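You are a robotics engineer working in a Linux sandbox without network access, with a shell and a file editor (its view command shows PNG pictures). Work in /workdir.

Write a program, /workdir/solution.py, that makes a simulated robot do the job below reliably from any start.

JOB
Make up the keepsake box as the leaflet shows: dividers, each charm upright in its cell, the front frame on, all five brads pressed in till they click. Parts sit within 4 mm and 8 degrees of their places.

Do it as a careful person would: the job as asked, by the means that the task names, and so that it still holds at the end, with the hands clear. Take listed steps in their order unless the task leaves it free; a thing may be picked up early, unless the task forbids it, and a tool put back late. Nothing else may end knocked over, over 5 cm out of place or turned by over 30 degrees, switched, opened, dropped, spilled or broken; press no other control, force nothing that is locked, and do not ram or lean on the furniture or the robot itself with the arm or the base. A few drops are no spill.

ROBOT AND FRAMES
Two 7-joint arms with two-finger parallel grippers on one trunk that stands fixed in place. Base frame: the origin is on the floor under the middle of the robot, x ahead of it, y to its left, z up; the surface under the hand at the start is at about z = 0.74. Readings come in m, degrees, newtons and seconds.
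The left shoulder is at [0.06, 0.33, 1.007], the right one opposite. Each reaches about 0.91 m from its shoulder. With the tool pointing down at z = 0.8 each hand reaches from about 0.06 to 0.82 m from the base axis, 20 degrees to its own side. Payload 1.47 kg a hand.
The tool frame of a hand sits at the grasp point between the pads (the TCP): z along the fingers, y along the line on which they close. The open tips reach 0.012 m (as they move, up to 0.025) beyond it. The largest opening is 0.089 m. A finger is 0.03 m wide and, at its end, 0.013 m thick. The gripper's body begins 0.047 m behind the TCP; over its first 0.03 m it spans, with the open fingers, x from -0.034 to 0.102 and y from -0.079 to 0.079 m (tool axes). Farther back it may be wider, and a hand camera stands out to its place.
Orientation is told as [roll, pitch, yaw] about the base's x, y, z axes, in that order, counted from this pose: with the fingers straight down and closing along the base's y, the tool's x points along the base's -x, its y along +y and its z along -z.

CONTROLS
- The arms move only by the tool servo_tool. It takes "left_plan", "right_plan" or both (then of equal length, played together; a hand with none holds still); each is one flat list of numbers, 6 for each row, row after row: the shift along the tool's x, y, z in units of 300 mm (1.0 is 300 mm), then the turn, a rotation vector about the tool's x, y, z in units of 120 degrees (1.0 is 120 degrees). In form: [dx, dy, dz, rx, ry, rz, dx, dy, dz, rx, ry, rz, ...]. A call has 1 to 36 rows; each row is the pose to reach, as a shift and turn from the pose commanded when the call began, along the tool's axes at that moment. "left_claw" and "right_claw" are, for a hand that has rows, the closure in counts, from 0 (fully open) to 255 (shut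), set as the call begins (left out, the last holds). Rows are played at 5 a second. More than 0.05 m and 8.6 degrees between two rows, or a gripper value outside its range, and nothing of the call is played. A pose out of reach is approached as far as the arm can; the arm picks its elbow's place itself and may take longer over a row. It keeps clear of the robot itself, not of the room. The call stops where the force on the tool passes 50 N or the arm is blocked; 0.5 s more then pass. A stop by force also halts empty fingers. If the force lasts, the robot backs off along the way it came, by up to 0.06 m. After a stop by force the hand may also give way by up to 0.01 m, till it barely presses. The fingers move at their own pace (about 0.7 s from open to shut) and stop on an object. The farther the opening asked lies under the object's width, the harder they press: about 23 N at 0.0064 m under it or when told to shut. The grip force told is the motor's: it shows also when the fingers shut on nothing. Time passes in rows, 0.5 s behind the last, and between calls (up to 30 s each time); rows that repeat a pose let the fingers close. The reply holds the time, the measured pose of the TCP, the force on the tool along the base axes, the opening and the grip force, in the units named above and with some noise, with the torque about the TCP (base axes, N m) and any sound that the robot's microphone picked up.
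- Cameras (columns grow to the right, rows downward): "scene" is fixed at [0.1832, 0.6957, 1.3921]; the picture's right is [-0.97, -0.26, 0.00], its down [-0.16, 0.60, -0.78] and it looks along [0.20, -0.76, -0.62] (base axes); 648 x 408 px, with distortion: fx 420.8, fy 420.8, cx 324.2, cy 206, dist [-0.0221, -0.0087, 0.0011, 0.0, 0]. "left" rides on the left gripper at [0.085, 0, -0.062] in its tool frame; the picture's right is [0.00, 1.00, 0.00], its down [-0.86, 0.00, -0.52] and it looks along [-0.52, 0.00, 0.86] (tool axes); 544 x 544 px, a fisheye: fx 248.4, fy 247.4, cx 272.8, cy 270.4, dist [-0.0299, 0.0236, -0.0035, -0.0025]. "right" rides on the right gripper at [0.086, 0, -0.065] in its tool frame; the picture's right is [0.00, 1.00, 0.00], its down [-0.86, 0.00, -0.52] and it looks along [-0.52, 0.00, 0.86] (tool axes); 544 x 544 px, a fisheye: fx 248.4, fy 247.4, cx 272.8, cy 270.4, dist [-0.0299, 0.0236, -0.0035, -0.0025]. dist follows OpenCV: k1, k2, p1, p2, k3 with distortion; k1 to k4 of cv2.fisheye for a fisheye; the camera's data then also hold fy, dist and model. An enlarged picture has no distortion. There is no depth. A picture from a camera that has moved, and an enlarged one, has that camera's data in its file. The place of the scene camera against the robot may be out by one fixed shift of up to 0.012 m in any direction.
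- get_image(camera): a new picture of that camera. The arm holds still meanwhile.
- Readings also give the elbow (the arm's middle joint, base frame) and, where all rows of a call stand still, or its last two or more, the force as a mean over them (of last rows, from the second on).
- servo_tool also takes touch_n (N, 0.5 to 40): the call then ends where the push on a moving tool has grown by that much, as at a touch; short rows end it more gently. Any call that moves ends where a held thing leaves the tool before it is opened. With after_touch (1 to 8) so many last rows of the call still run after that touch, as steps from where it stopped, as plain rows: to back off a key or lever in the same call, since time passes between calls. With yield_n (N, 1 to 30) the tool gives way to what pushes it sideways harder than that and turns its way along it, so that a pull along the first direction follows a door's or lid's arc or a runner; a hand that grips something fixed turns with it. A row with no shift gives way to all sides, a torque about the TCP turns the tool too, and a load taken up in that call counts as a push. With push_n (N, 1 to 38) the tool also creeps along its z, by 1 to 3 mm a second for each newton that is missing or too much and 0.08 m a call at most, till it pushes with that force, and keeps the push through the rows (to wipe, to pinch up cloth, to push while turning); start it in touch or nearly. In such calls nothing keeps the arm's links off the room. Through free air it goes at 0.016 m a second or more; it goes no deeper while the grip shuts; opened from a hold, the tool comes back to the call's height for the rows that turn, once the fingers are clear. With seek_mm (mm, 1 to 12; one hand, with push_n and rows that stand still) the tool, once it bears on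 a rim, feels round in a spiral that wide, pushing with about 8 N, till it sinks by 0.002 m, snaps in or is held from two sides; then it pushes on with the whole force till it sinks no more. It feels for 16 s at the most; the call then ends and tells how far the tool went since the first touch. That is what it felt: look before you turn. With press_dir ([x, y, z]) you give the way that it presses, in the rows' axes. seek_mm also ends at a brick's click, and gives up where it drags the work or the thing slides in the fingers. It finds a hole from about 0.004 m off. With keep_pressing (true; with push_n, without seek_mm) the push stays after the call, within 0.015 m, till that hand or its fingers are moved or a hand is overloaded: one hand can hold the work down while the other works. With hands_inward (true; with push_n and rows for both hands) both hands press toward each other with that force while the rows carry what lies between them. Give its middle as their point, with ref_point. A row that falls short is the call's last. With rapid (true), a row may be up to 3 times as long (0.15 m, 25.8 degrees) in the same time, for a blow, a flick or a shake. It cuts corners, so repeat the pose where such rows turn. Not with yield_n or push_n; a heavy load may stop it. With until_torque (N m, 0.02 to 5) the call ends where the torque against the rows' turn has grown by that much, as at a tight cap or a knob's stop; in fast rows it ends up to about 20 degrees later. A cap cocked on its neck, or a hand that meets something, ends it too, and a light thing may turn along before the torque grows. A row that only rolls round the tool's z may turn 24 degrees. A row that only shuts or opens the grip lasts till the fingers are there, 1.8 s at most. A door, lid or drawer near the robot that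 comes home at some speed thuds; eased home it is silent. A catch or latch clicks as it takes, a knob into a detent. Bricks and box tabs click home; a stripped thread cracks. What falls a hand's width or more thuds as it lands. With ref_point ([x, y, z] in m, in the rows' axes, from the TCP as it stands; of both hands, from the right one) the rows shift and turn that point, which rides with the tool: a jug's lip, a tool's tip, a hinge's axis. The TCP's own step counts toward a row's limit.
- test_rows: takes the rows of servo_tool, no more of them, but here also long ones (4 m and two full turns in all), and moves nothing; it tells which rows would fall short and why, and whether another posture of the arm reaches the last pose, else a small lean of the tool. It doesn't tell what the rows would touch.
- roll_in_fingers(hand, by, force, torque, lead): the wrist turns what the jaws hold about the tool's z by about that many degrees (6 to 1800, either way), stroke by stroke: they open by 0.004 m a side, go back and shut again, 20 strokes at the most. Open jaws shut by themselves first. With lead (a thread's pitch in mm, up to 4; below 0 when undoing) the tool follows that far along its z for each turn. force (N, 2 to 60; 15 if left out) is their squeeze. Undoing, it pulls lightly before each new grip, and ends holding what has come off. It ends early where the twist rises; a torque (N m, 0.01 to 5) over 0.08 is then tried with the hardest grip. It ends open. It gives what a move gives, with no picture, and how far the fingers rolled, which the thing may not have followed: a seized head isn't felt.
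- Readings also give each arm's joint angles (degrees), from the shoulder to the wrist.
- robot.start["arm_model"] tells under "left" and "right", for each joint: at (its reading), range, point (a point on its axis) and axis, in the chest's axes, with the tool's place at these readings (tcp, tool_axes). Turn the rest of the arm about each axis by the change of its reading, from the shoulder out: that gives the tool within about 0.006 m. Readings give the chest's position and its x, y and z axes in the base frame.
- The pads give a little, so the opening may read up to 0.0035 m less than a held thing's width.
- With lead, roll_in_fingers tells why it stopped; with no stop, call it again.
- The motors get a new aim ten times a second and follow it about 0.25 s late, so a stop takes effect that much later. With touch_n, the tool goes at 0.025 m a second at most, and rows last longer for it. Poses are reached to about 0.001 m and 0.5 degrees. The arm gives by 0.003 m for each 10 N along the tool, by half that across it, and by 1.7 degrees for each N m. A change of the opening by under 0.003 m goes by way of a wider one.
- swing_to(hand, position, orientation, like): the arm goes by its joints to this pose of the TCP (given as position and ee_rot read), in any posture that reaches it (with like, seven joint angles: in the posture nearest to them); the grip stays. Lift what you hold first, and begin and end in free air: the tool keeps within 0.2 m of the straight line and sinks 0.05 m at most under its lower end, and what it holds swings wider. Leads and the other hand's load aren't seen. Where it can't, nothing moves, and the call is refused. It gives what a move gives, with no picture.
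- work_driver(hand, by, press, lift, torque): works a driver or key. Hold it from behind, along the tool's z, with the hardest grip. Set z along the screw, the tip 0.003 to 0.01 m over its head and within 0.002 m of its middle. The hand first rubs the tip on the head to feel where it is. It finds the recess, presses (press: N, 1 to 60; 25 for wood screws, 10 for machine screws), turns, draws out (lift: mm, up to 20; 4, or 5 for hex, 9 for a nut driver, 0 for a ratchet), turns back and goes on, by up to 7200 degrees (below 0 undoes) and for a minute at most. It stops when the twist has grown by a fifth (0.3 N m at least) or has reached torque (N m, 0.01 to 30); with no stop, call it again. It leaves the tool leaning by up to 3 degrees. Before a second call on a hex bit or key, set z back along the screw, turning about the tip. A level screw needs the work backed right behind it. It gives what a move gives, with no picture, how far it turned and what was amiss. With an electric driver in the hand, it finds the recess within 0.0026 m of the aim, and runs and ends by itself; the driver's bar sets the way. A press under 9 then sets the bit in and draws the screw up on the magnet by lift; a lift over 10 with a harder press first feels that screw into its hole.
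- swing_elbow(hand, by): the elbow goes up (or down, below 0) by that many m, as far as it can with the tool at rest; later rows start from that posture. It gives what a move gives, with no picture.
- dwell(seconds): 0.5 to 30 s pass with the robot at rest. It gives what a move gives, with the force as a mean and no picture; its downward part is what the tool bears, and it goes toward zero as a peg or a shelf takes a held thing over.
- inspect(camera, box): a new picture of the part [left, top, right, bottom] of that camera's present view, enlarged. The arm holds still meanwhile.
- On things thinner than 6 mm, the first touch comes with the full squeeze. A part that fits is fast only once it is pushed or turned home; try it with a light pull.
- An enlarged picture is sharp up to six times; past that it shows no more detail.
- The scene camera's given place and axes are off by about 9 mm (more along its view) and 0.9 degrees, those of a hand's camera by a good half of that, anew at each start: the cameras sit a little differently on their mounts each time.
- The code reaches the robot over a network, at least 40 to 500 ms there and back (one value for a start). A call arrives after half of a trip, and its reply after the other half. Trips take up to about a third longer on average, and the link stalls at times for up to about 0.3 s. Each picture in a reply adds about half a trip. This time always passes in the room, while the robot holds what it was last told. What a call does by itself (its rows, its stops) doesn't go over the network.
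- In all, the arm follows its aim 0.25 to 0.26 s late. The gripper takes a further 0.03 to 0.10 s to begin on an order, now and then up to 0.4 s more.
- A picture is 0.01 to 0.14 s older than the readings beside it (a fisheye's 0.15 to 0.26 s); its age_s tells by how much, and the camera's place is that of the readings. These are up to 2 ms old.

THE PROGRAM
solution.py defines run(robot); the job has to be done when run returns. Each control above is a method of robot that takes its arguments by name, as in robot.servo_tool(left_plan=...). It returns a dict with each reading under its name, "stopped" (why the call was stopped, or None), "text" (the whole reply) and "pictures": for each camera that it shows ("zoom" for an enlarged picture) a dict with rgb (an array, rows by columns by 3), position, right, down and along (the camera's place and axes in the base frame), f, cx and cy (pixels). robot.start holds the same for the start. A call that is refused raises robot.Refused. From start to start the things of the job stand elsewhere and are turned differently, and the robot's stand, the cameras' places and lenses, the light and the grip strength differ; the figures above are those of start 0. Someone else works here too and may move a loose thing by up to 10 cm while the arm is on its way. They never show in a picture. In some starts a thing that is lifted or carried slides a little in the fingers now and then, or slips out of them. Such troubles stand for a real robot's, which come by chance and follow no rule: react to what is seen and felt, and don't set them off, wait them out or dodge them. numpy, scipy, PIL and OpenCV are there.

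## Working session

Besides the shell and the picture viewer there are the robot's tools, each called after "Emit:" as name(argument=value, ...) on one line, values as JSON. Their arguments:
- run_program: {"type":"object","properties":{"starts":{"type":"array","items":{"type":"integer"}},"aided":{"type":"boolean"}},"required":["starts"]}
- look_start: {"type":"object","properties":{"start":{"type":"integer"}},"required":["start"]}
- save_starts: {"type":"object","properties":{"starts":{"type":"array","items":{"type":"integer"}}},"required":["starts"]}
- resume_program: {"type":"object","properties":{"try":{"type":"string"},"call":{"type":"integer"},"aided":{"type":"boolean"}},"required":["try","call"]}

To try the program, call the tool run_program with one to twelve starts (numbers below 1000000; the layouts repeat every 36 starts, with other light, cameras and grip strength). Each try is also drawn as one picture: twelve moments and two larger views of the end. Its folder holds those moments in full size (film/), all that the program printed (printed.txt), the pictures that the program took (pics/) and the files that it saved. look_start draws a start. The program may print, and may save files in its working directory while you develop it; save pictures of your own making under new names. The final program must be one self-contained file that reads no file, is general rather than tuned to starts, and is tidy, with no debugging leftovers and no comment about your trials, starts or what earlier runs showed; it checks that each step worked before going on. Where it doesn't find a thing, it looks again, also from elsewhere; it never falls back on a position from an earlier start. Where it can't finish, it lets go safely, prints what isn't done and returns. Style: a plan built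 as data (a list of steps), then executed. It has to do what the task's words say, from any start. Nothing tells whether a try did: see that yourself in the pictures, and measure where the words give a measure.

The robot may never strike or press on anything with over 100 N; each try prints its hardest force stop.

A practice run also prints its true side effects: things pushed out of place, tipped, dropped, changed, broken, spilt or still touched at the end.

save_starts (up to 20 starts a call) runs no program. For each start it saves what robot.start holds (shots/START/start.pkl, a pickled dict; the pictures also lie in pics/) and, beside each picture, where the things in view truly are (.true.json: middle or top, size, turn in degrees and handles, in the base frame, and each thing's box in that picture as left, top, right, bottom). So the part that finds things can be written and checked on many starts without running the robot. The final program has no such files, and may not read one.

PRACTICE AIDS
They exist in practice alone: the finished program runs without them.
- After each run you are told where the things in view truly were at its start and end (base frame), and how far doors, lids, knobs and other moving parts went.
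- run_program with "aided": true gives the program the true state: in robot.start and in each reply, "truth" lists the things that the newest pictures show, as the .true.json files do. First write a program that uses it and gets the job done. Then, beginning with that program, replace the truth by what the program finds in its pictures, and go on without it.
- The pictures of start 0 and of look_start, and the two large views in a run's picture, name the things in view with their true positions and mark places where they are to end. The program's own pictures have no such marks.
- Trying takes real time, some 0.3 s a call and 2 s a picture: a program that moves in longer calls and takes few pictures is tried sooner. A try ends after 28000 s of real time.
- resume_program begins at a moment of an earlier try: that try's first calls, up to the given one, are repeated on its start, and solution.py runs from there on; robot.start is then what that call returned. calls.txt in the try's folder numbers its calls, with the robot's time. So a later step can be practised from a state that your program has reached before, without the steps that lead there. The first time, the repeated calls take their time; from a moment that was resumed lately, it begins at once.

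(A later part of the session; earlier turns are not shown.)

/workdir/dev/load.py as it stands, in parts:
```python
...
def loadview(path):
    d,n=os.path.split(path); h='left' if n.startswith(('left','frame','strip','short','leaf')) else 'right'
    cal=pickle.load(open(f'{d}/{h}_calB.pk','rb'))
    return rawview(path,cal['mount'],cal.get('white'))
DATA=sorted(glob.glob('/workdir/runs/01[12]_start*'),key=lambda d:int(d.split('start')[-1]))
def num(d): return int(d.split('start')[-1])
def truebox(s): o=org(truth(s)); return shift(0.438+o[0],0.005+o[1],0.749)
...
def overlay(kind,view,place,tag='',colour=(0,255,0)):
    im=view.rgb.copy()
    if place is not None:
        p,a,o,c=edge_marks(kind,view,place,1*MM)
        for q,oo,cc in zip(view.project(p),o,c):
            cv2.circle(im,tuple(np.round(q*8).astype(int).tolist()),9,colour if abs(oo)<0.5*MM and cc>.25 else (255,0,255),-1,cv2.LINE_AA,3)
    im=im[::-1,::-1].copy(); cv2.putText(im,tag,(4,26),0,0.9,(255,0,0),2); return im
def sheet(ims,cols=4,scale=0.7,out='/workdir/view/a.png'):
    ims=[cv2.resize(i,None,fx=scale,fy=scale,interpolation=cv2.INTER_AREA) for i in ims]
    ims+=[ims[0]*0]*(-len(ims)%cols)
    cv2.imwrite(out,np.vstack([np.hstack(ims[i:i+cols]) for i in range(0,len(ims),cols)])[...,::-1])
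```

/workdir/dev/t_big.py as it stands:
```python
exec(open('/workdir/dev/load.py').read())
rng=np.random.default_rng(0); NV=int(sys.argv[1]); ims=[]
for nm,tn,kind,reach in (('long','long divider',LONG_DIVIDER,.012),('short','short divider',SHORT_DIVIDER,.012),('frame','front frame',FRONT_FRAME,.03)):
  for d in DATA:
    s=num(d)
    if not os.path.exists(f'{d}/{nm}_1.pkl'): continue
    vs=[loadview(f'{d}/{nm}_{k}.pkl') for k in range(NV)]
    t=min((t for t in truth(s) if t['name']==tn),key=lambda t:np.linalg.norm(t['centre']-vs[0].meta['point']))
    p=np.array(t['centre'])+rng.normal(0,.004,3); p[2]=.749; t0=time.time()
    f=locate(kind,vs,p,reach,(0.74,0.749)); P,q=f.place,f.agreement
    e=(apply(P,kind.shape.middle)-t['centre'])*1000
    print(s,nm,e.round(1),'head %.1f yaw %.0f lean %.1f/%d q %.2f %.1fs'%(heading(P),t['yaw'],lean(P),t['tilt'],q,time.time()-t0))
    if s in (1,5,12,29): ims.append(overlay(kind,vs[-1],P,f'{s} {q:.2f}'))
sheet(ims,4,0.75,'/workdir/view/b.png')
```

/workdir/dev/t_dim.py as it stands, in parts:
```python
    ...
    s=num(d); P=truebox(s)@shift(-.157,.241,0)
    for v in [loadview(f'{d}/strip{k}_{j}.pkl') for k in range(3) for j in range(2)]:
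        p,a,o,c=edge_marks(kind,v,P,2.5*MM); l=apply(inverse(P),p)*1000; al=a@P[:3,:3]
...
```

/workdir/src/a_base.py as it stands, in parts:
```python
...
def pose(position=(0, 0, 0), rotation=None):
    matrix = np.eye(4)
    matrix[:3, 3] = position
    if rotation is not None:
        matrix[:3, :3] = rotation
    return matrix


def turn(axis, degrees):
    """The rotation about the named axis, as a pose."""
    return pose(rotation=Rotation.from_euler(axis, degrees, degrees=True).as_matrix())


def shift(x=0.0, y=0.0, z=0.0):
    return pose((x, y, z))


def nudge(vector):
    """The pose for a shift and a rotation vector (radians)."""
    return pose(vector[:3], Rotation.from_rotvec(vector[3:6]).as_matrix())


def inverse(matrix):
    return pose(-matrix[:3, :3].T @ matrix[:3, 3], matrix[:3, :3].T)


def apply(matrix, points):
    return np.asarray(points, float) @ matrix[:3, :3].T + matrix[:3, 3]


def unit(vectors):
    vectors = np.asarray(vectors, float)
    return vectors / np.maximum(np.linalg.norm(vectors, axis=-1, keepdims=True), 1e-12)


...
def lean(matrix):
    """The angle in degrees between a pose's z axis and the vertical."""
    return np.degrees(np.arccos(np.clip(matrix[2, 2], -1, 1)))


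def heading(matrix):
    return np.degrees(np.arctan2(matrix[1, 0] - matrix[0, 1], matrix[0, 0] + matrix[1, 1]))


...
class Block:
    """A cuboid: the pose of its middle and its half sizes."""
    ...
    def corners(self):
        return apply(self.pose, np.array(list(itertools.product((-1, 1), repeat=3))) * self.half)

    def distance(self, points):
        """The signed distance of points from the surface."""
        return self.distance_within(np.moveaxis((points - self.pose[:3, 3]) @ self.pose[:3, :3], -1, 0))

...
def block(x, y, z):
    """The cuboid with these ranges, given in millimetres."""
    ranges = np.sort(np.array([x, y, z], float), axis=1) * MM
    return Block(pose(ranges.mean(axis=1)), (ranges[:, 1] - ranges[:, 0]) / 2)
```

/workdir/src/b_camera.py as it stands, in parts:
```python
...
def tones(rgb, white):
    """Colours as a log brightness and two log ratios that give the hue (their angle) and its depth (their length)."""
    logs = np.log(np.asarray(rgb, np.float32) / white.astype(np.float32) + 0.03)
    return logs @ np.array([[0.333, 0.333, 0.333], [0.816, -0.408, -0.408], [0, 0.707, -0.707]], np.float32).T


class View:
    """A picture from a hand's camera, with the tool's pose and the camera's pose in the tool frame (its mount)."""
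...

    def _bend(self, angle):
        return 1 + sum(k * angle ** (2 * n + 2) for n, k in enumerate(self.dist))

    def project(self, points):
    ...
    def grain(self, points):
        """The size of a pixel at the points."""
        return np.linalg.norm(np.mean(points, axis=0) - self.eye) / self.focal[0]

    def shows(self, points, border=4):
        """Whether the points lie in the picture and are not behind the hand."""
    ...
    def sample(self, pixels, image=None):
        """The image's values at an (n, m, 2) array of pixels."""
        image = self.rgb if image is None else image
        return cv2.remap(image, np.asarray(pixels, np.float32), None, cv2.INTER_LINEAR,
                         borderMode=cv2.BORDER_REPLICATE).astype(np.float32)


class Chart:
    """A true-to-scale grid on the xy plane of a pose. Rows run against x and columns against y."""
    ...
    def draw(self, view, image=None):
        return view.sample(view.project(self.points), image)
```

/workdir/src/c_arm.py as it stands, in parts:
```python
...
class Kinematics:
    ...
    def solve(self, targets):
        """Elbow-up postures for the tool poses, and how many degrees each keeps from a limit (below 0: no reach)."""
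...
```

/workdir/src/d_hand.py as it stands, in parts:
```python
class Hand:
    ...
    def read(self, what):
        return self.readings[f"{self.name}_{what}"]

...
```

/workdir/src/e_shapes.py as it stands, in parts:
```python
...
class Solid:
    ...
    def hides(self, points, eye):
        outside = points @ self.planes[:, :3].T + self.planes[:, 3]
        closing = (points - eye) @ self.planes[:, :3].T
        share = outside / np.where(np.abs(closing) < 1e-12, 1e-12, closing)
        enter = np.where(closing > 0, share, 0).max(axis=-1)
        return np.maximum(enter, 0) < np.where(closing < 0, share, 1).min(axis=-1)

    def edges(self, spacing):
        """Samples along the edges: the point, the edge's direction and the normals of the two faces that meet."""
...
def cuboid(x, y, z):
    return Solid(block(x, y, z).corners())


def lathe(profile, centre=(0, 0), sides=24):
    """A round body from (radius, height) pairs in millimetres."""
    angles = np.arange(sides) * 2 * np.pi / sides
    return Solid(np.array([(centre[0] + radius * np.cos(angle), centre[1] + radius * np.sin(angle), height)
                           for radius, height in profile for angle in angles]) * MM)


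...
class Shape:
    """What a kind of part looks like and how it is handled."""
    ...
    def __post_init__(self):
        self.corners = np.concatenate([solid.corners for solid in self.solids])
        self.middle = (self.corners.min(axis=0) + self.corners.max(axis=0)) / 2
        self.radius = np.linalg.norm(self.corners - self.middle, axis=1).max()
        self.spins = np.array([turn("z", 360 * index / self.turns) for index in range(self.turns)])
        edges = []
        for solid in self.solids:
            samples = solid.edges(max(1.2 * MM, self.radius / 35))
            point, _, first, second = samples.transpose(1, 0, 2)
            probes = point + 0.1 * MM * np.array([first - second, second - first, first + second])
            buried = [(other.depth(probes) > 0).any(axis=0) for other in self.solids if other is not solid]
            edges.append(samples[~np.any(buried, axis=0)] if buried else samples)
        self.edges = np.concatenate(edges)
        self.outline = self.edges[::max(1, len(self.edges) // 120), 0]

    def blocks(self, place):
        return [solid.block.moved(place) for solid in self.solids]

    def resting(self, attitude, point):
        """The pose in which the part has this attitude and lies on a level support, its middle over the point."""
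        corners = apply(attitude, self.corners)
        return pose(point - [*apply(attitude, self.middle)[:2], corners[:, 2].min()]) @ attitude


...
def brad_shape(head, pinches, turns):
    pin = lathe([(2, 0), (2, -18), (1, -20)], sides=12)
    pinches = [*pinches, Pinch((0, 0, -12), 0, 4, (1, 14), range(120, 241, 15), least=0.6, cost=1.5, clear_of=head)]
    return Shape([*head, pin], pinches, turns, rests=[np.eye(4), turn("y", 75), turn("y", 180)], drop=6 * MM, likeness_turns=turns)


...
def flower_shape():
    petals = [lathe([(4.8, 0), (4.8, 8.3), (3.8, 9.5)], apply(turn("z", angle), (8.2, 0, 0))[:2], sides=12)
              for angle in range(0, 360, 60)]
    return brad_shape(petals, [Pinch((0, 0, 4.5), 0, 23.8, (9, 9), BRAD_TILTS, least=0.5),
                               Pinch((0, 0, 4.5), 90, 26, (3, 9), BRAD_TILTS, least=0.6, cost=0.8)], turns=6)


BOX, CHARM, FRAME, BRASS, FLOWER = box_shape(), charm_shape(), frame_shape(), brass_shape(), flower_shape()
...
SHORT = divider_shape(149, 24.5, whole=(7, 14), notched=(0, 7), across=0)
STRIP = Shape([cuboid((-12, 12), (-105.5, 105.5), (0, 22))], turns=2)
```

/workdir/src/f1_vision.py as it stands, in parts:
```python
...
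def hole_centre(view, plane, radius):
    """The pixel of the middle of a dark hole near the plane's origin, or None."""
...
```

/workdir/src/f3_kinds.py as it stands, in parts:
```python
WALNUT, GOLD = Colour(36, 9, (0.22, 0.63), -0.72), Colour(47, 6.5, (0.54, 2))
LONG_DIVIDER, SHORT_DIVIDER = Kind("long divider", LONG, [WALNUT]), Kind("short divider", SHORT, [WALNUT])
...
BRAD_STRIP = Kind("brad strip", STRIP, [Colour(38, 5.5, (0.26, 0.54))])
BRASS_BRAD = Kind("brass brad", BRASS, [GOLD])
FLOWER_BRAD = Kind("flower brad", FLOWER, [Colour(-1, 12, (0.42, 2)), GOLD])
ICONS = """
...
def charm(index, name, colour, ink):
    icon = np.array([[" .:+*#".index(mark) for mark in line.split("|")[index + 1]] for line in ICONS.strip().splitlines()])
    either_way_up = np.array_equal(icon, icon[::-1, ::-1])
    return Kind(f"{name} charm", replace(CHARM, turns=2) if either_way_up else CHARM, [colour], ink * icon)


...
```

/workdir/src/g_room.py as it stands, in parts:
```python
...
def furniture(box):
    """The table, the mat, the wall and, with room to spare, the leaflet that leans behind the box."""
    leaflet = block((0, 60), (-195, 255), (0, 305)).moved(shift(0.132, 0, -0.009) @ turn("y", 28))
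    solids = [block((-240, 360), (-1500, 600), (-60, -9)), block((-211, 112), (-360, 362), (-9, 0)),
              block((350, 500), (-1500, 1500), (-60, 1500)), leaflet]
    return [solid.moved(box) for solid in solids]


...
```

View /workdir/view/a.png

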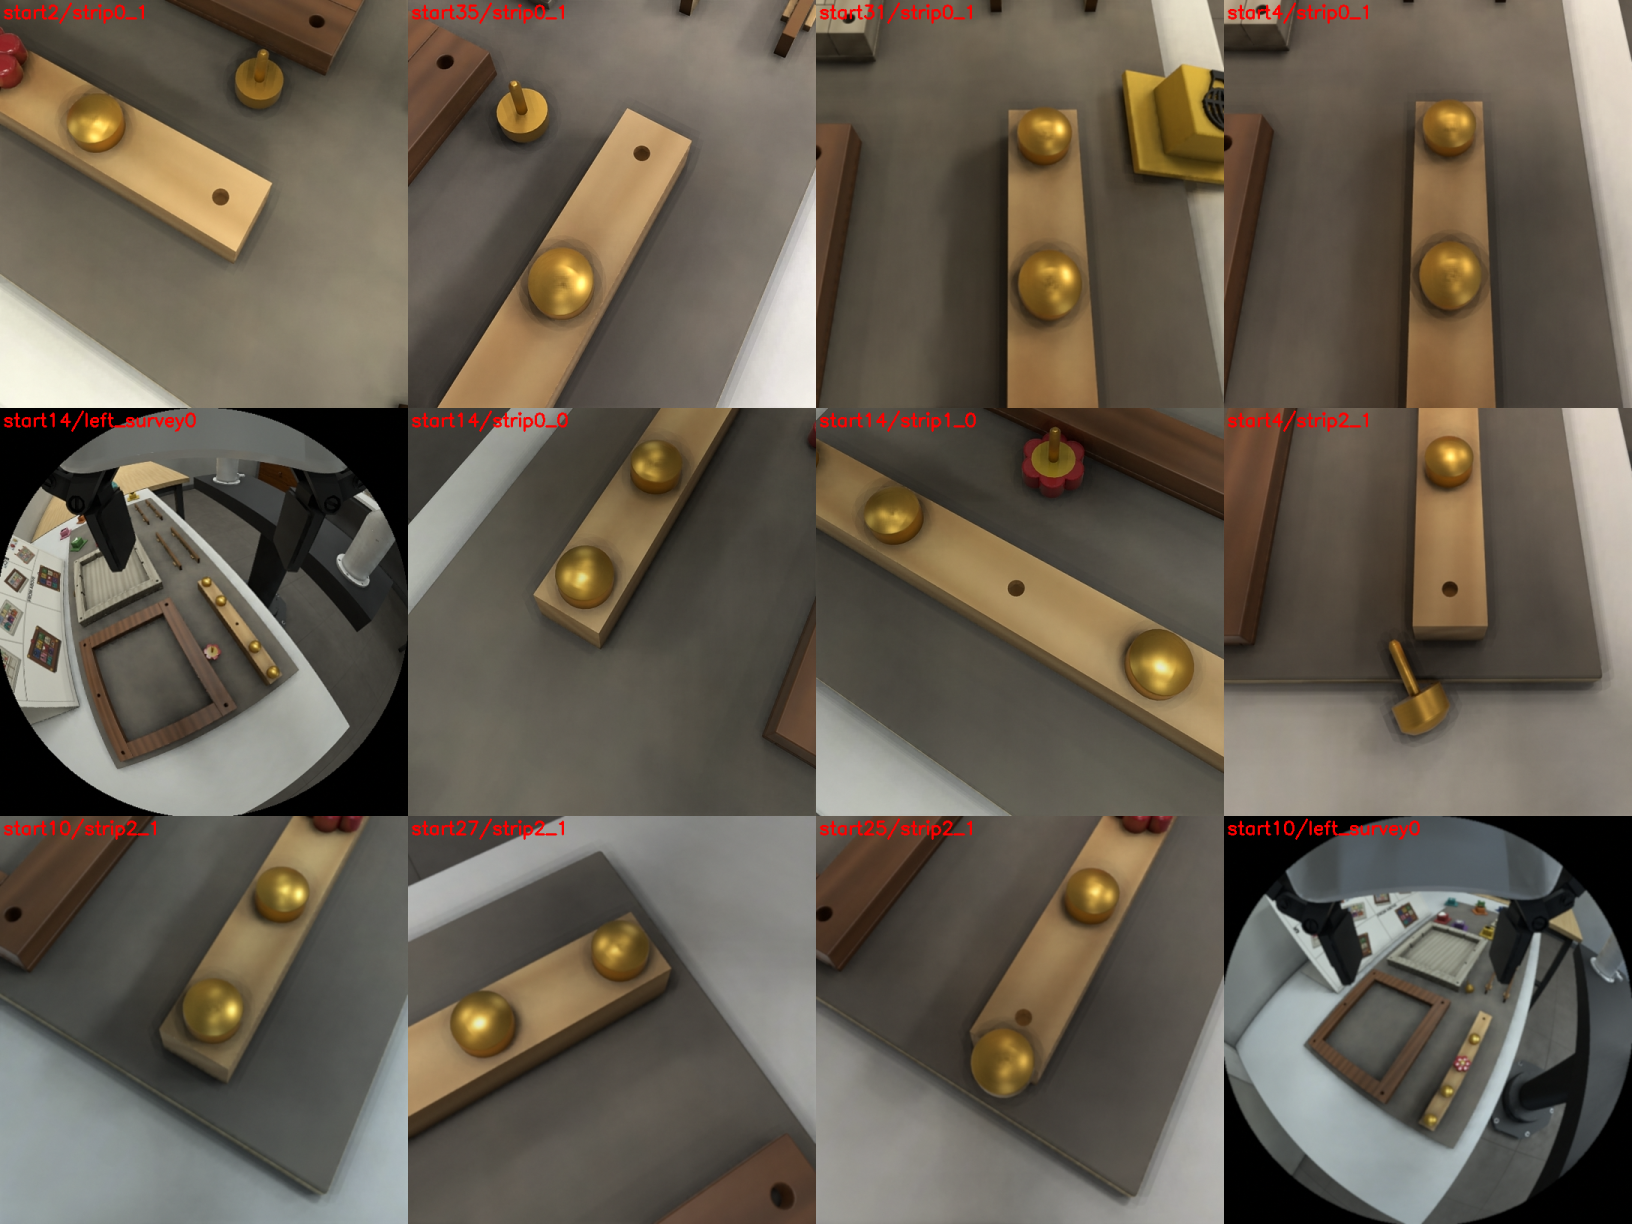

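```bash
cd /workdir; cat > src/f2_parts.py <<'EOF'
BEVEL = 0.18 * MM
SURE, LIKELY = 0.8, 0.56


@dataclass(frozen=True)
class Colour:
    """Ranges of hue (degrees), of its depth and of brightness, in the terms of tones()."""
    hue: float
    spread: float
    depth: tuple
    light: tuple = (-4, 1)

    def likeness(self, tone):
        light, red, green = np.moveaxis(tone, -1, 0)
        depth = np.hypot(red, green)
        astray = np.abs((np.degrees(np.arctan2(green, red)) - self.hue + 180) % 360 - 180)
        slopes = ((self.spread - astray) / (0.7 * self.spread), (depth - self.depth[0]) / (0.3 * self.depth[0]),
                  (self.depth[1] - depth) / 0.1, np.minimum(light - self.light[0], self.light[1] - light) / 0.3)
        return np.prod([np.clip(0.5 + slope, 0, 1) for slope in slopes], axis=0)


def likeness(colours, tone):
    return np.max([colour.likeness(tone) for colour in colours], axis=0)


@dataclass(eq=False)
class Kind:
    """A kind of part: its shape, the colours that it is known by and its lesser ones."""
    name: str
    shape: Shape
    colours: list
    lesser: list = field(default_factory=list)
    icon: np.ndarray = None


@dataclass
class Fit:
    """A part's pose, and the share of its edges that the pictures bear out."""
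    place: np.ndarray
    agreement: float


def shadow(shape, place, eye, chart):
    """The cells of a chart that the part covers, as seen from the eye."""
    cover = np.zeros(chart.shape, np.uint8)
    eye = apply(inverse(chart.plane), eye)
    for solid in shape.solids:
        rays = apply(inverse(chart.plane) @ place, solid.corners) - eye
        cells = chart.reach - (eye - rays * eye[2] / rays[:, 2:])[:, :2] / chart.step
        cv2.fillConvexPoly(cover, cv2.convexHull(np.round(16 * cells[:, ::-1]).astype(np.int32)), 1, shift=4)
    return cover


def matches(shape, colours, rest, views, point, reach, known):
    """Slides the part's outline, lying in that way and turned all round, over its colours in the views.

    Known are (shape, pose) pairs whose colour does not count. Gives the chart of the places within reach of the
    point, the poses tried at the point, and a map of scores for each of them."""
    step = max(0.6 * MM, shape.radius / 50, reach / 90)
    band = int(np.ceil(max(4 * MM, shape.radius / 12) / step))
    yaws = np.arange(0, 360 / (shape.likeness_turns if rest[2, 2] ** 2 > 0.9 else 1), min(15, 0.35 / shape.radius))
    places = [shape.resting(turn("z", yaw) @ rest, point) for yaw in yaws]
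    plane = shift(*point[:2], apply(places[0], shape.corners)[:, 2].mean())
    patch, middles = Chart(plane, 1.35 * shape.radius + band * step, step), Chart(plane, reach, step)
    chart = Chart(plane, (patch.reach + middles.reach) * step, step)
    scores = np.zeros((len(places), *middles.shape))
    for view in views:
        image = (likeness(colours, tones(chart.draw(view), view.white)) * view.shows(chart.points)).astype(np.float32)
        for other, place in known:
            image *= 1 - cv2.dilate(shadow(other, place, view.eye, chart), np.ones((3, 3), np.uint8))
        for score, place in zip(scores, places):
            cover = shadow(shape, place, view.eye, patch)
            model = 1.7 * cover - 0.7 * cv2.dilate(cover, np.ones((2 * band + 1,) * 2, np.uint8))
            score += cv2.matchTemplate(image, model.astype(np.float32), cv2.TM_CCORR) / max(cover.sum(), 1) / len(views)
    return middles, places, scores


def candidate(kind, view, point, reach, known, tried):
    """The score and the middle of the likeliest thing of this kind within reach, away from the tried points."""
    middles, _, scores = matches(kind.shape, kind.colours, kind.shape.rests[0], [view], point, reach, known)
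    scores = scores.max(axis=0)
    for spot in tried:
        scores *= np.linalg.norm((middles.points - spot)[..., :2], axis=-1) > 0.015 + kind.shape.radius / 8
    return scores.max(), middles.point(np.unravel_index(scores.argmax(), scores.shape))


def edge_marks(kind, view, place, reach):
    """Looks across each edge that the view should show, as far as the reach, for the nearest step in colour.

    Gives the edge points, the directions across them, how far along those the steps lie and how clear they are."""
    shape, eye = kind.shape, apply(inverse(place), view.eye)
    point, along, first, second = shape.edges.transpose(1, 0, 2)
    sight = unit(eye - point)
    facing = np.sort([(first * sight).sum(axis=1), (second * sight).sum(axis=1)], axis=0)
    rim = (facing[0] < 0) & (facing[1] > 0)
    crease = (facing[0] > 0.12) & ((first * second).sum(axis=1) < 0.5)
    chosen = np.flatnonzero((rim | crease) & (np.abs((along * sight).sum(axis=1)) < 0.93))
    lifted = point[chosen] + 0.2 * MM * (first + second)[chosen]
    hidden = np.any([solid.hides(lifted, eye) for solid in [*shape.solids, *shape.trimmings]], axis=0)
    chosen = chosen[~hidden & view.shows(apply(place, lifted))]
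    across = unit(np.cross(along[chosen], sight[chosen]))
    across *= np.where((across * (first + second)[chosen]).sum(axis=1, keepdims=True) < 0, -1, 1)
    points, across, along = apply(place, point[chosen]), across @ place[:3, :3].T, along[chosen] @ place[:3, :3].T
    if not len(points):
        return points, across, np.zeros(0), np.zeros(0)
    step = max(reach / 12, 0.6 * view.grain(points))
    offsets = np.arange(-17, 18) * step
    probes = points[:, None] + offsets[:, None] * across[:, None]
    rgb = sum(view.sample(view.project(probes + aside * along[:, None])) / 3 for aside in (-0.5 * MM, 0, 0.5 * MM))
    tone = tones(rgb, view.white)
    rise = tone[:, 4:] + tone[:, 3:-1] - tone[:, 1:-3] - tone[:, :-4]
    steep = np.linalg.norm(rise * (0.5, 1.2, 1.2), axis=-1)[:, 1:-1]
    like = likeness(kind.colours + kind.lesser, tone)
    within, beyond, offsets = like[:, :-6], like[:, 6:], offsets[3:-3]
    clear = np.tanh(steep / 0.15) * (0.2 + 0.8 * within) * np.where(rim[chosen, None], 1 - 0.5 * beyond, 0.2 + 0.8 * beyond)
    peaks = (steep[:, 1:-1] >= steep[:, :-2]) & (steep[:, 1:-1] > steep[:, 2:])
    merit = clear[:, 1:-1] * peaks * np.exp(-(offsets[1:-1] / reach) ** 2)
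    rows, best = np.arange(len(points)), merit.argmax(axis=1) + 1
    before, at, after = (steep[rows, best + side] for side in (-1, 0, 1))
    finer = np.clip(0.5 * (after - before) / np.maximum(2 * at - before - after, 1e-6), -0.5, 0.5)
    return points, across, offsets[best] + finer * step + BEVEL * rim[chosen], clear[rows, best] * (merit.max(axis=1) > 0)


def fit_edges(kind, views, guess, shifts, turns, reaches=(5, 3.5, 2.5, 1.6, 1, 1), axes=np.eye(3)):
    """Moves the guess till the part's edges lie on those in the views.

    The guess is in doubt by the shifts (millimetres) and turns (degrees), along the given axes or else the base's."""
    place = guess
    doubt = np.concatenate([np.broadcast_to(shifts, 3) * MM, np.radians(np.broadcast_to(turns, 3))])
    prior = np.kron(np.eye(2), axes.T) / doubt[:, None]
    for reach in np.array(reaches) * MM:
        middle = apply(place, kind.shape.middle)
        points, across, offsets, clear = (np.concatenate(part) for part in zip(*(
            edge_marks(kind, view, place, reach) for view in views)))
        slopes = np.hstack([across, np.cross(points - middle, across)])
        moved = np.array([*(middle - apply(guess, kind.shape.middle)),
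                          *Rotation.from_matrix(place[:3, :3] @ guess[:3, :3].T).as_rotvec()])
        change, misses = np.zeros(6), offsets
        for tolerance in (reach, reach / 2, reach / 4):
            weights = clear / (1 + (misses / tolerance) ** 2) ** 2 / (1.5 * reach) ** 2
            change = np.linalg.solve(slopes.T * weights @ slopes + prior.T @ prior,
                                     slopes.T * weights @ offsets - prior.T @ prior @ moved)
            misses = offsets - slopes @ change
        place = pose(middle) @ nudge(change) @ pose(-middle) @ place
    agreement = np.minimum(clear / 0.4, 1) * np.exp(-(misses / (0.6 * MM)) ** 2)
    return Fit(place, agreement.sum() / max(len(agreement), 20))


def icon_likeness(kind, view, place):
    """How like its icon the top of a charm looks, from -1 to 1; nan if the view does not show it."""
    chart = Chart(place @ shift(z=25.5 * MM), 15.5 * MM, 0.25 * MM)
    if apply(inverse(place), view.eye)[2] < 0.06 or view.shows(chart.points[::6, ::6]).mean() < 0.9:
        return np.nan
    image = cv2.blur(chart.draw(view).mean(axis=-1), (8, 8))
    return max(np.corrcoef(image[row:row + 104:8, column:column + 104:8].ravel(), kind.icon.ravel())[0, 1]
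               for row in range(6, 23, 2) for column in range(6, 23, 2))


def holes_likeness(kind, view, place):
    """The share of the part's holes that show where they should; nan if the view does not hold them all."""
    shape = kind.shape
    if not view.shows(apply(place, shape.holes * (1.1, 1.1, 1))).all():
        return np.nan
    return np.mean([hole_centre(view, place @ pose(hole), shape.hole_radius) is not None for hole in shape.holes])


def right_way_round(kind, views, fit):
    """Gives a fit the half turn that its icon or its holes may call for. If neither way suits them, it is void."""
    measure = icon_likeness if kind.icon is not None else holes_likeness
    options = [fit.place, fit.place @ turn("z", 180)]
    scores = np.array([[measure(kind, view, place) for place in options] for view in views])
    scores = scores[np.isfinite(scores).all(axis=1)]
    if not len(scores):
        return fit
    scores = scores.mean(axis=0)
    return Fit(options[scores.argmax()], fit.agreement * (scores.max() > 0.55))


def colour_share(kind, view, place):
    """How much of the part's outline in the view has the colours that it is known by."""
    shape = kind.shape
    chart = Chart(pose(apply(place, shape.middle), view.pose[:3, :3]), 1.3 * shape.radius, shape.radius / 40)
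    inside = (shadow(shape, place, view.eye, chart) > 0) & view.shows(chart.points)
    return likeness(kind.colours, tones(chart.draw(view), view.white))[inside].sum() / max(inside.sum(), 1)


def height_over(ground, points):
    """How far the lowest of the points is above the level blocks under them. A pin may stick in a narrow block."""
    least = np.inf
    for solid in ground:
        local = (points - solid.pose[:3, 3]) @ solid.pose[:3, :3]
        heights = local[(np.abs(local[:, :2]) < solid.half[:2]).all(axis=1), 2] - solid.half[2]
        if solid.pose[2, 2] > 0.999:
            least = min([least, *(heights if solid.half[:2].min() > 0.05 else heights[heights > -4 * MM])])
    return least


def refine(kind, views, guess, ground):
    """Fits a part from a guess. Unless the views clearly say otherwise, it keeps its lean and lies on the ground."""
    shape = kind.shape
    fit = fit_edges(kind, views, guess, 10, (0.1, 0.1, 17))
    options = [(0.05, fit), (0, fit_edges(kind, views, fit.place, 10, (*[shape.wobble + 0.1] * 2, 17), (3.5, 2.5, 1.6, 1, 1)))]
    height = height_over(ground, apply(fit.place, shape.outline))
    if abs(height) < 12 * MM:
        middle = apply(fit.place, shape.middle)
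        sight = middle - views[-1].eye
        lowered = pose(-height * sight / sight[2]) @ fit.place
        options.append((0.1, fit_edges(kind, views, lowered, (5, 5, 0.3), (0.1, 0.1, 6), (2.5, 1.6, 1, 1))))
    fit = max(options, key=lambda option: option[0] + option[1].agreement)[1]
    height = height_over(ground, apply(fit.place, shape.outline))
    if not -6 * MM < height < 20 * MM or max(colour_share(kind, view, fit.place) for view in views) < 0.2:
        return Fit(fit.place, 0.0)
    return right_way_round(kind, views, fit) if kind.icon is not None or len(shape.holes) else fit


def guesses(kind, views, point, reach, ground, known):
    """Poses that a part within reach of the point may have, the usual ones first."""
    shape = kind.shape
    around = Chart(pose((*point[:2], 1)), reach, reach / 2).points.reshape(-1, 3)
    floors = {round(1 - height_over(ground, spot[None]), 3) for spot in around} - {-np.inf}
    for rest in shape.rests:
        found = []
        for floor in floors:
            middles, places, scores = matches(shape, kind.colours + kind.lesser, rest, views,
                                              np.array([*point[:2], floor]), reach, known)
            for place, score in zip(places, scores):
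                cell = np.unravel_index(score.argmax(), score.shape)
                found.append((score.max(), pose(middles.point(cell) - middles.plane[:3, 3]) @ place))
        distinct = []
        for score, place in sorted(found, key=lambda option: -option[0]):
            apart = [gap(place, other) for other in distinct]
            if score > 0.15 and len(distinct) < 4 and all(distance > 12 * MM or angle > 20 for distance, angle in apart):
                distinct.append(place)
                yield place
        for place, way in itertools.product(distinct[:2], range(0, 360, 90) if rest is shape.rests[0] else ()):
            middle = apply(place, shape.middle)
            yield pose(middle) @ turn("z", way) @ turn("y", shape.wobble) @ turn("z", -way) @ pose(-middle) @ place


def locate(kind, views, point, reach, ground, known=(), hints=()):
    """The best fit for a part that lies within reach of the point; hints are poses to try first."""
    best = Fit(np.eye(4), 0.0)
    views = [view.behind([solid for solid in ground if solid.distance(point) < 0.05 + kind.shape.radius]) for view in views]
    for guess in itertools.chain(hints, guesses(kind, views, point, reach, ground, known)):
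        fit = refine(kind, views, guess, ground)
        if fit.agreement > best.agreement + 0.02:
            best = fit
        if best.agreement > SURE:
            break
    return best


EOF
python3 - <<'EOF'
s=open('/workdir/src/b_camera.py').read()
s=s.replace('''    def _bend(self''','''    def behind(self, solids):
        """The same view, in which these blocks hide things too."""
        cores = [Block(solid.pose, solid.half - 1.5 * MM) for solid in solids if solid.half.min() > 2 * MM]
        return View(self.picture, self.tool, self.mount, self.white, self.blockers + cores)

    def _bend(self''')
open('/workdir/src/b_camera.py','w').write(s)
s=open('/workdir/src/f3_kinds.py').read()
s=s.replace("Colour(36, 9, (0.22, 0.63), -0.72), Colour(47, 6.5, (0.54, 2))","Colour(36, 9, (0.22, 0.63), (-4, -0.72)), Colour(47, 6.5, (0.54, 2))\nGLARE = Colour(57, 9, (0.25, 2), (-0.3, 1))")
s=s.replace('BRASS, [GOLD])','BRASS, [GOLD, GLARE])').replace("[Colour(-1, 12, (0.42, 2)), GOLD]","[Colour(0, 13, (0.3, 2))], [GOLD, GLARE]").replace("[colour], ink * icon)","[colour], icon=ink * icon)")
open('/workdir/src/f3_kinds.py','w').write(s)
s=open('/workdir/src/e_shapes.py').read()
s=s.replace('rests=[np.eye(4), turn("y", 75), turn("y", 180)]','rests=[np.eye(4), turn("y", 180), turn("y", 90)]')
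s=s.replace("STRIP = Shape([cuboid((-12, 12), (-105.5, 105.5), (0, 22))], turns=2)","STRIP = Shape([cuboid((-12, 12), (-106, 106), (0, 22))], turns=2, wobble=0)")
s=s.replace("return brad_shape(petals, [","return brad_shape([*petals, lathe([(8.5, 0.3), (8.5, 9), (3.5, 11)], sides=12)], [")
s=s.replace("self.outline = self.edges[::max(1, len(self.edges) // 120), 0]","self.outline = np.concatenate([self.edges[::max(1, len(self.edges) // 100), 0],\n                                       self.corners[ConvexHull(self.corners).vertices]])")
open('/workdir/src/e_shapes.py','w').write(s)
s=open('/workdir/dev/load.py').read()
s+='''
def groundof(s): return furniture(truebox(s))+BOX.blocks(truebox(s))
'''
open('/workdir/dev/load.py','w').write(s)
for f in ('t_charm','t_big'):
    s=open(f'/workdir/dev/{f}.py').read().replace('(0.74,0.749)','groundof(s)'); open(f'/workdir/dev/{f}.py','w').write(s)
EOF
cat > dev/t_brad.py <<'EOF'
exec(open('/workdir/dev/load.py').read())
ims=[]; NV=int(sys.argv[1]); R=[]
for d in DATA:
    s=num(d); box=truebox(s); known=[]; G=groundof(s)
    v0=loadview(f'{d}/left_survey0.pkl'); p=apply(box,[-.13,.24,0])
    sc,P=candidate(BRAD_STRIP,v0,p,.16,[],[]); f=locate(BRAD_STRIP,[v0],P,.01,G); e=(inverse(box)@f.place)
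    print(s,'strip %.2f q %.2f'%(sc,f.agreement),e[:3,3]*1000,'%.1f %.1f'%(heading(e),lean(e))); G+=STRIP.blocks(f.place)
    for kind,n in ((FLOWER_BRAD,1),(BRASS_BRAD,4)):
        tried=[]
        for i in range(n):
            sc,m=candidate(kind,v0,p,.16,known,tried)
            best=None
            for k in range(3):
                vs=[loadview(f'{d}/strip{k}_{j}.pkl') for j in range(NV)]
                if all(v.shows(m+np.array([[.012,.012,0],[-.012,-.012,-.02],[.012,-.012,-.01],[-.012,.012,.0]])).all() for v in vs): best=vs
            if best is None: print('   unseen %.2f'%sc,m); tried.append(m); continue
            t0=time.time(); f=locate(kind,best,m,.02,G,known=known); e=inverse(box)@f.place
            ok=np.abs(e[:3,3]*1000-[-157,241+47*round((e[1,3]*1000-241)/47),22]).max()<1.2 and lean(e)<3 and f.agreement>.6
            if ok: R.append([*(e[:3,3]*1000-[-157,241+47*round((e[1,3]*1000-241)/47),22]),f.agreement,sc,time.time()-t0,n])
            else:
                print('  ',kind.name,'%.2f q %.2f'%(sc,f.agreement),(e[:3,3]*1000).round(1),'lean %.0f'%lean(e),'%.1fs'%(time.time()-t0))
                im=overlay(kind,best[-1],f.place); c=(543-best[-1].project(apply(f.place,kind.shape.middle) if f.agreement else m)).clip(110,433).astype(int)
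                im=cv2.resize(im[c[1]-110:c[1]+110,c[0]-110:c[0]+110],(400,400)); cv2.putText(im,f'{s} {f.agreement:.2f} {lean(e):.0f}',(4,26),0,0.9,(255,0,0),2); ims.append(im)
            tried.append(m)
            if f.agreement>.5: known.append((kind.shape,f.place))
R=np.array(R)
for n in (1,4): r=R[R[:,-1]==n]; print(len(r),r.mean(0),r.std(0),r.min(0))
sheet(ims[:24],6,.66)
EOF
(python3 dev/t_charm.py 1 1 | grep -v icon; python3 dev/t_big.py 1 | awk '{print}' | grep -v "lean 0.0.* q 0.[89]") > /tmp/big.txt &
python3 dev/t_brad.py 2; cp view/a.png view/c.png; wait; cat /tmp/big.txt
```

```text
1 strip 0.58 q 0.78 [-157.553   241.2215   13.0444] 179.7 0.0
   flower brad 0.48 q 0.37 [-153.8  243.3   46. ] lean 180 4.7s
   brass brad 0.72 q 0.29 [-158.8  153.2   45.6] lean 180 2.7s
   brass brad 0.71 q 0.41 [-155.3  196.9   34.2] lean 176 2.6s
   brass brad 0.70 q 0.33 [-154.6  296.3   38.5] lean 90 2.5s
   brass brad 0.67 q 0.30 [-152.1  340.8   44. ] lean 90 2.6s
2 strip 0.59 q 0.75 [-156.7039  240.6235   10.9907] 180.0 0.0
   flower brad 0.63 q 0.72 [-156.9  241.2   30.1] lean 174 4.9s
   brass brad 0.81 q 0.53 [-157.6  288.1   32.1] lean 180 2.7s
   brass brad 0.79 q 0.55 [-156.3  334.6   27.7] lean 179 2.6s
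   brass brad 0.67 q 0.58 [-157.6  194.2   32.4] lean 180 2.7s
   brass brad 0.62 q 0.78 [-107.9  158.1   11. ] lean 180 2.1s
4 strip 0.68 q 0.62 [-156.6397  241.9474    5.9748] 0.1 0.0
   flower brad 0.59 q 0.75 [-157.   241.1   30.3] lean 180 4.4s
   brass brad 0.75 q 0.61 [-157.   194.4   29.8] lean 180 2.6s
   brass brad 0.73 q 0.58 [-157.   147.5   29.9] lean 180 2.7s
   brass brad 0.67 q 0.56 [-156.9  288.3   29.4] lean 180 3.0s
   brass brad 0.38 q 0.42 [-146.3  367.9   11. ] lean 0 4.2s
5 strip 0.61 q 0.58 [-157.6531  241.9057    0.0077] -0.4 0.0
   flower brad 0.61 q 0.82 [-157.4  241.3   20.8] lean 3 1.2s
   brass brad 0.81 q 0.93 [-157.5  193.9   20.5] lean 0 0.3s
   brass brad 0.69 q 0.88 [-157.   335.1   20.7] lean 0 0.4s
9 strip 0.64 q 0.53 [-157.4451  242.1942    0.003 ] -0.0 0.0
   brass brad 0.70 q 0.93 [-157.1  146.9   20.8] lean 0 0.3s
   brass brad 0.66 q 0.92 [-173.8  189.1   20. ] lean 12 0.3s
10 strip 0.65 q 0.69 [-157.4432  241.5829   14.8595] 179.9 0.0
   flower brad 0.52 q 0.35 [-154.3  244.1   47.3] lean 180 4.8s
   brass brad 0.68 q 0.27 [-157.4  207.    45.9] lean 90 2.4s
   brass brad 0.67 q 0.27 [-159.4  340.2   47.9] lean 180 2.7s
   brass brad 0.67 q 0.29 [-157.5  301.3   45.9] lean 90 2.9s
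   unseen 0.59 [0.4793 0.1046 0.7709]
12 strip 0.58 q 0.75 [-157.6276  241.6618    9.2819] 179.6 0.0
   flower brad 0.51 q 0.74 [-157.1  241.    29.7] lean 176 5.1s
   brass brad 0.73 q 0.35 [-153.8  204.4   39.1] lean 90 2.9s
   brass brad 0.72 q 0.33 [-156.8  153.2   39.1] lean 90 2.7s
   brass brad 0.70 q 0.32 [-158.4  293.8   40.3] lean 90 2.7s
   brass brad 0.60 q 0.83 [-171.   328.4   21.2] lean 0 0.3s
14 strip 0.69 q 0.58 [-157.5163  242.2284   -0.0033] -0.1 0.0
   unseen 0.23 [0.5382 0.3181 0.7727]
25 strip 0.63 q 0.71 [-157.8037  237.6787   14.5864] -179.9 0.0
   flower brad 0.51 q 0.64 [-157.3  241.1   32. ] lean 176 5.1s
   brass brad 0.68 q 0.27 [-151.6  201.6   47.2] lean 180 2.3s
   brass brad 0.66 q 0.29 [-158.3  153.6   47.6] lean 180 2.3s
   brass brad 0.65 q 0.26 [-153.8  301.6   45.6] lean 90 2.3s
   brass brad 0.58 q 0.88 [-158.9  349.9   20.7] lean 7 0.4s
27 strip 0.59 q 0.58 [-157.005   240.6392    0.0047] -179.8 0.0
   brass brad 0.63 q 0.90 [-157.3  288.4   20.8] lean 0 0.3s
   unseen 0.50 [0.5098 0.1474 0.7709]
29 strip 0.60 q 0.55 [-156.8068  240.3658    0.0069] -0.0 0.0
   flower brad 0.60 q 0.83 [-156.9  240.9   21.4] lean 3 1.4s
31 strip 0.67 q 0.57 [-156.3106  241.9534    5.5484] 0.0 0.0
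   flower brad 0.61 q 0.72 [-157.   241.1   30.2] lean 180 4.1s
   brass brad 0.70 q 0.62 [-157.   194.1   29.5] lean 180 2.1s
   brass brad 0.67 q 0.58 [-157.1  288.1   29.1] lean 180 2.0s
   brass brad 0.65 q 0.58 [-157.2  147.1   29.2] lean 180 2.1s
   brass brad 0.39 q 0.51 [-195.6  123.2    9. ] lean 90 3.1s
35 strip 0.74 q 0.57 [-156.4444  240.5834    0.0076] 0.1 0.0
   flower brad 0.47 q 0.60 [-120.8  246.3   13. ] lean 90 3.9s
   brass brad 0.78 q 0.84 [-143.   288.9   21. ] lean 3 0.4s
   brass brad 0.53 q 0.69 [-110.2  150.    11. ] lean 180 2.0s
2 [-0.1843  0.0307 -0.4806  0.8082  0.6476  0.4714  1.    ] [0.225  0.0407 0.2189 0.0018 0.022  0.0031 0.    ] [-0.4093 -0.01   -0.6995  0.8064  0.6255  0.4683  1.    ]
16 [-0.0178  0.1337 -0.8357  0.8958  0.7294  0.3263  4.    ] [0.1985 0.1729 0.2281 0.0322 0.0517 0.0394 0.    ] [-0.506  -0.202  -1.1552  0.824   0.6323  0.2863  4.    ]
14 red [ 0.46 -0.1   2.18 -0.03  2.14  0.83  0.    0.99  0.49  0.61  4.  ]
25 red [ 0.35 -0.24 -1.71 -0.33  2.05  0.79  0.    0.99  0.27  0.58  4.  ]
29 yellow [-0.01  0.01  2.02  0.36  0.    0.86  0.    0.98  0.71  0.86  1.  ]
29 green [ 0.07  0.06  2.07 -0.09  1.08  0.97  0.    0.98  0.51  0.54  2.  ]
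35 purple [ 0.7  -0.21 -3.05  0.04  1.48  0.86  0.    0.89  0.87  0.52  7.  ]
116 median [-0.0455 -0.0355  0.0192 -0.0063  0.0046  0.8708  0.      0.9732  0.6988  0.579   4.    ] 
std [0.3377 0.3271 0.5286 0.3072 0.4357 0.0495 0.     0.0513 0.1948 0.1704 2.6389] q pct [0.7577 0.8113 0.8748] 0.84s each
tilted 12 [-0.3228 -0.3138  0.0622  0.209  -0.2702  0.8894 12.      0.9734  0.673   0.5829  3.    ] [0.4319 0.4639 0.931  0.5821 0.7465 0.0452 2.7487 0.0367 0.1628 0.1803 1.9508]
2 long [0.3 0.  0.5] head 0.1 yaw -90 lean 2.2/0 q 0.81 0.8s
1 short [0.2 0.2 1.1] head 89.8 yaw -90 lean 2.0/180 q 0.91 0.4s
5 short [0.  0.5 1. ] head 89.8 yaw -90 lean 2.3/180 q 0.91 0.4s
9 short [0.1 0.2 1. ] head 90.2 yaw -90 lean 2.8/180 q 0.90 0.4s
10 short [-0.2  0.7  1.3] head 90.0 yaw -90 lean 3.2/180 q 0.90 0.4s
12 short [0.2 0.1 0.9] head 89.7 yaw -90 lean 3.3/180 q 0.90 0.4s
25 short [-0.   0.3  1. ] head 90.2 yaw -90 lean 2.6/180 q 0.91 0.4s
27 short [-0.2  0.2  0.3] head 90.2 yaw -90 lean 2.5/180 q 0.91 0.4s
29 short [ 0.1 -0.1  0.6] head 90.1 yaw -90 lean 3.0/180 q 0.89 0.4s
31 short [-0.1  0.   1.3] head 90.1 yaw -90 lean 2.8/180 q 0.90 0.4s
35 short [0.4 4.9 6. ] head 90.1 yaw -90 lean 2.3/180 q 0.86 0.4s
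1 frame [-0.1  0.1  0. ] head -0.2 yaw -90 lean 0.0/0 q 0.75 2.8s
10 frame [-0.5  0.3  0.1] head -0.1 yaw -90 lean 0.0/0 q 0.79 2.2s
27 frame [-0.1  0.5 -0.1] head 0.1 yaw -90 lean 0.0/0 q 0.77 2.7s
```

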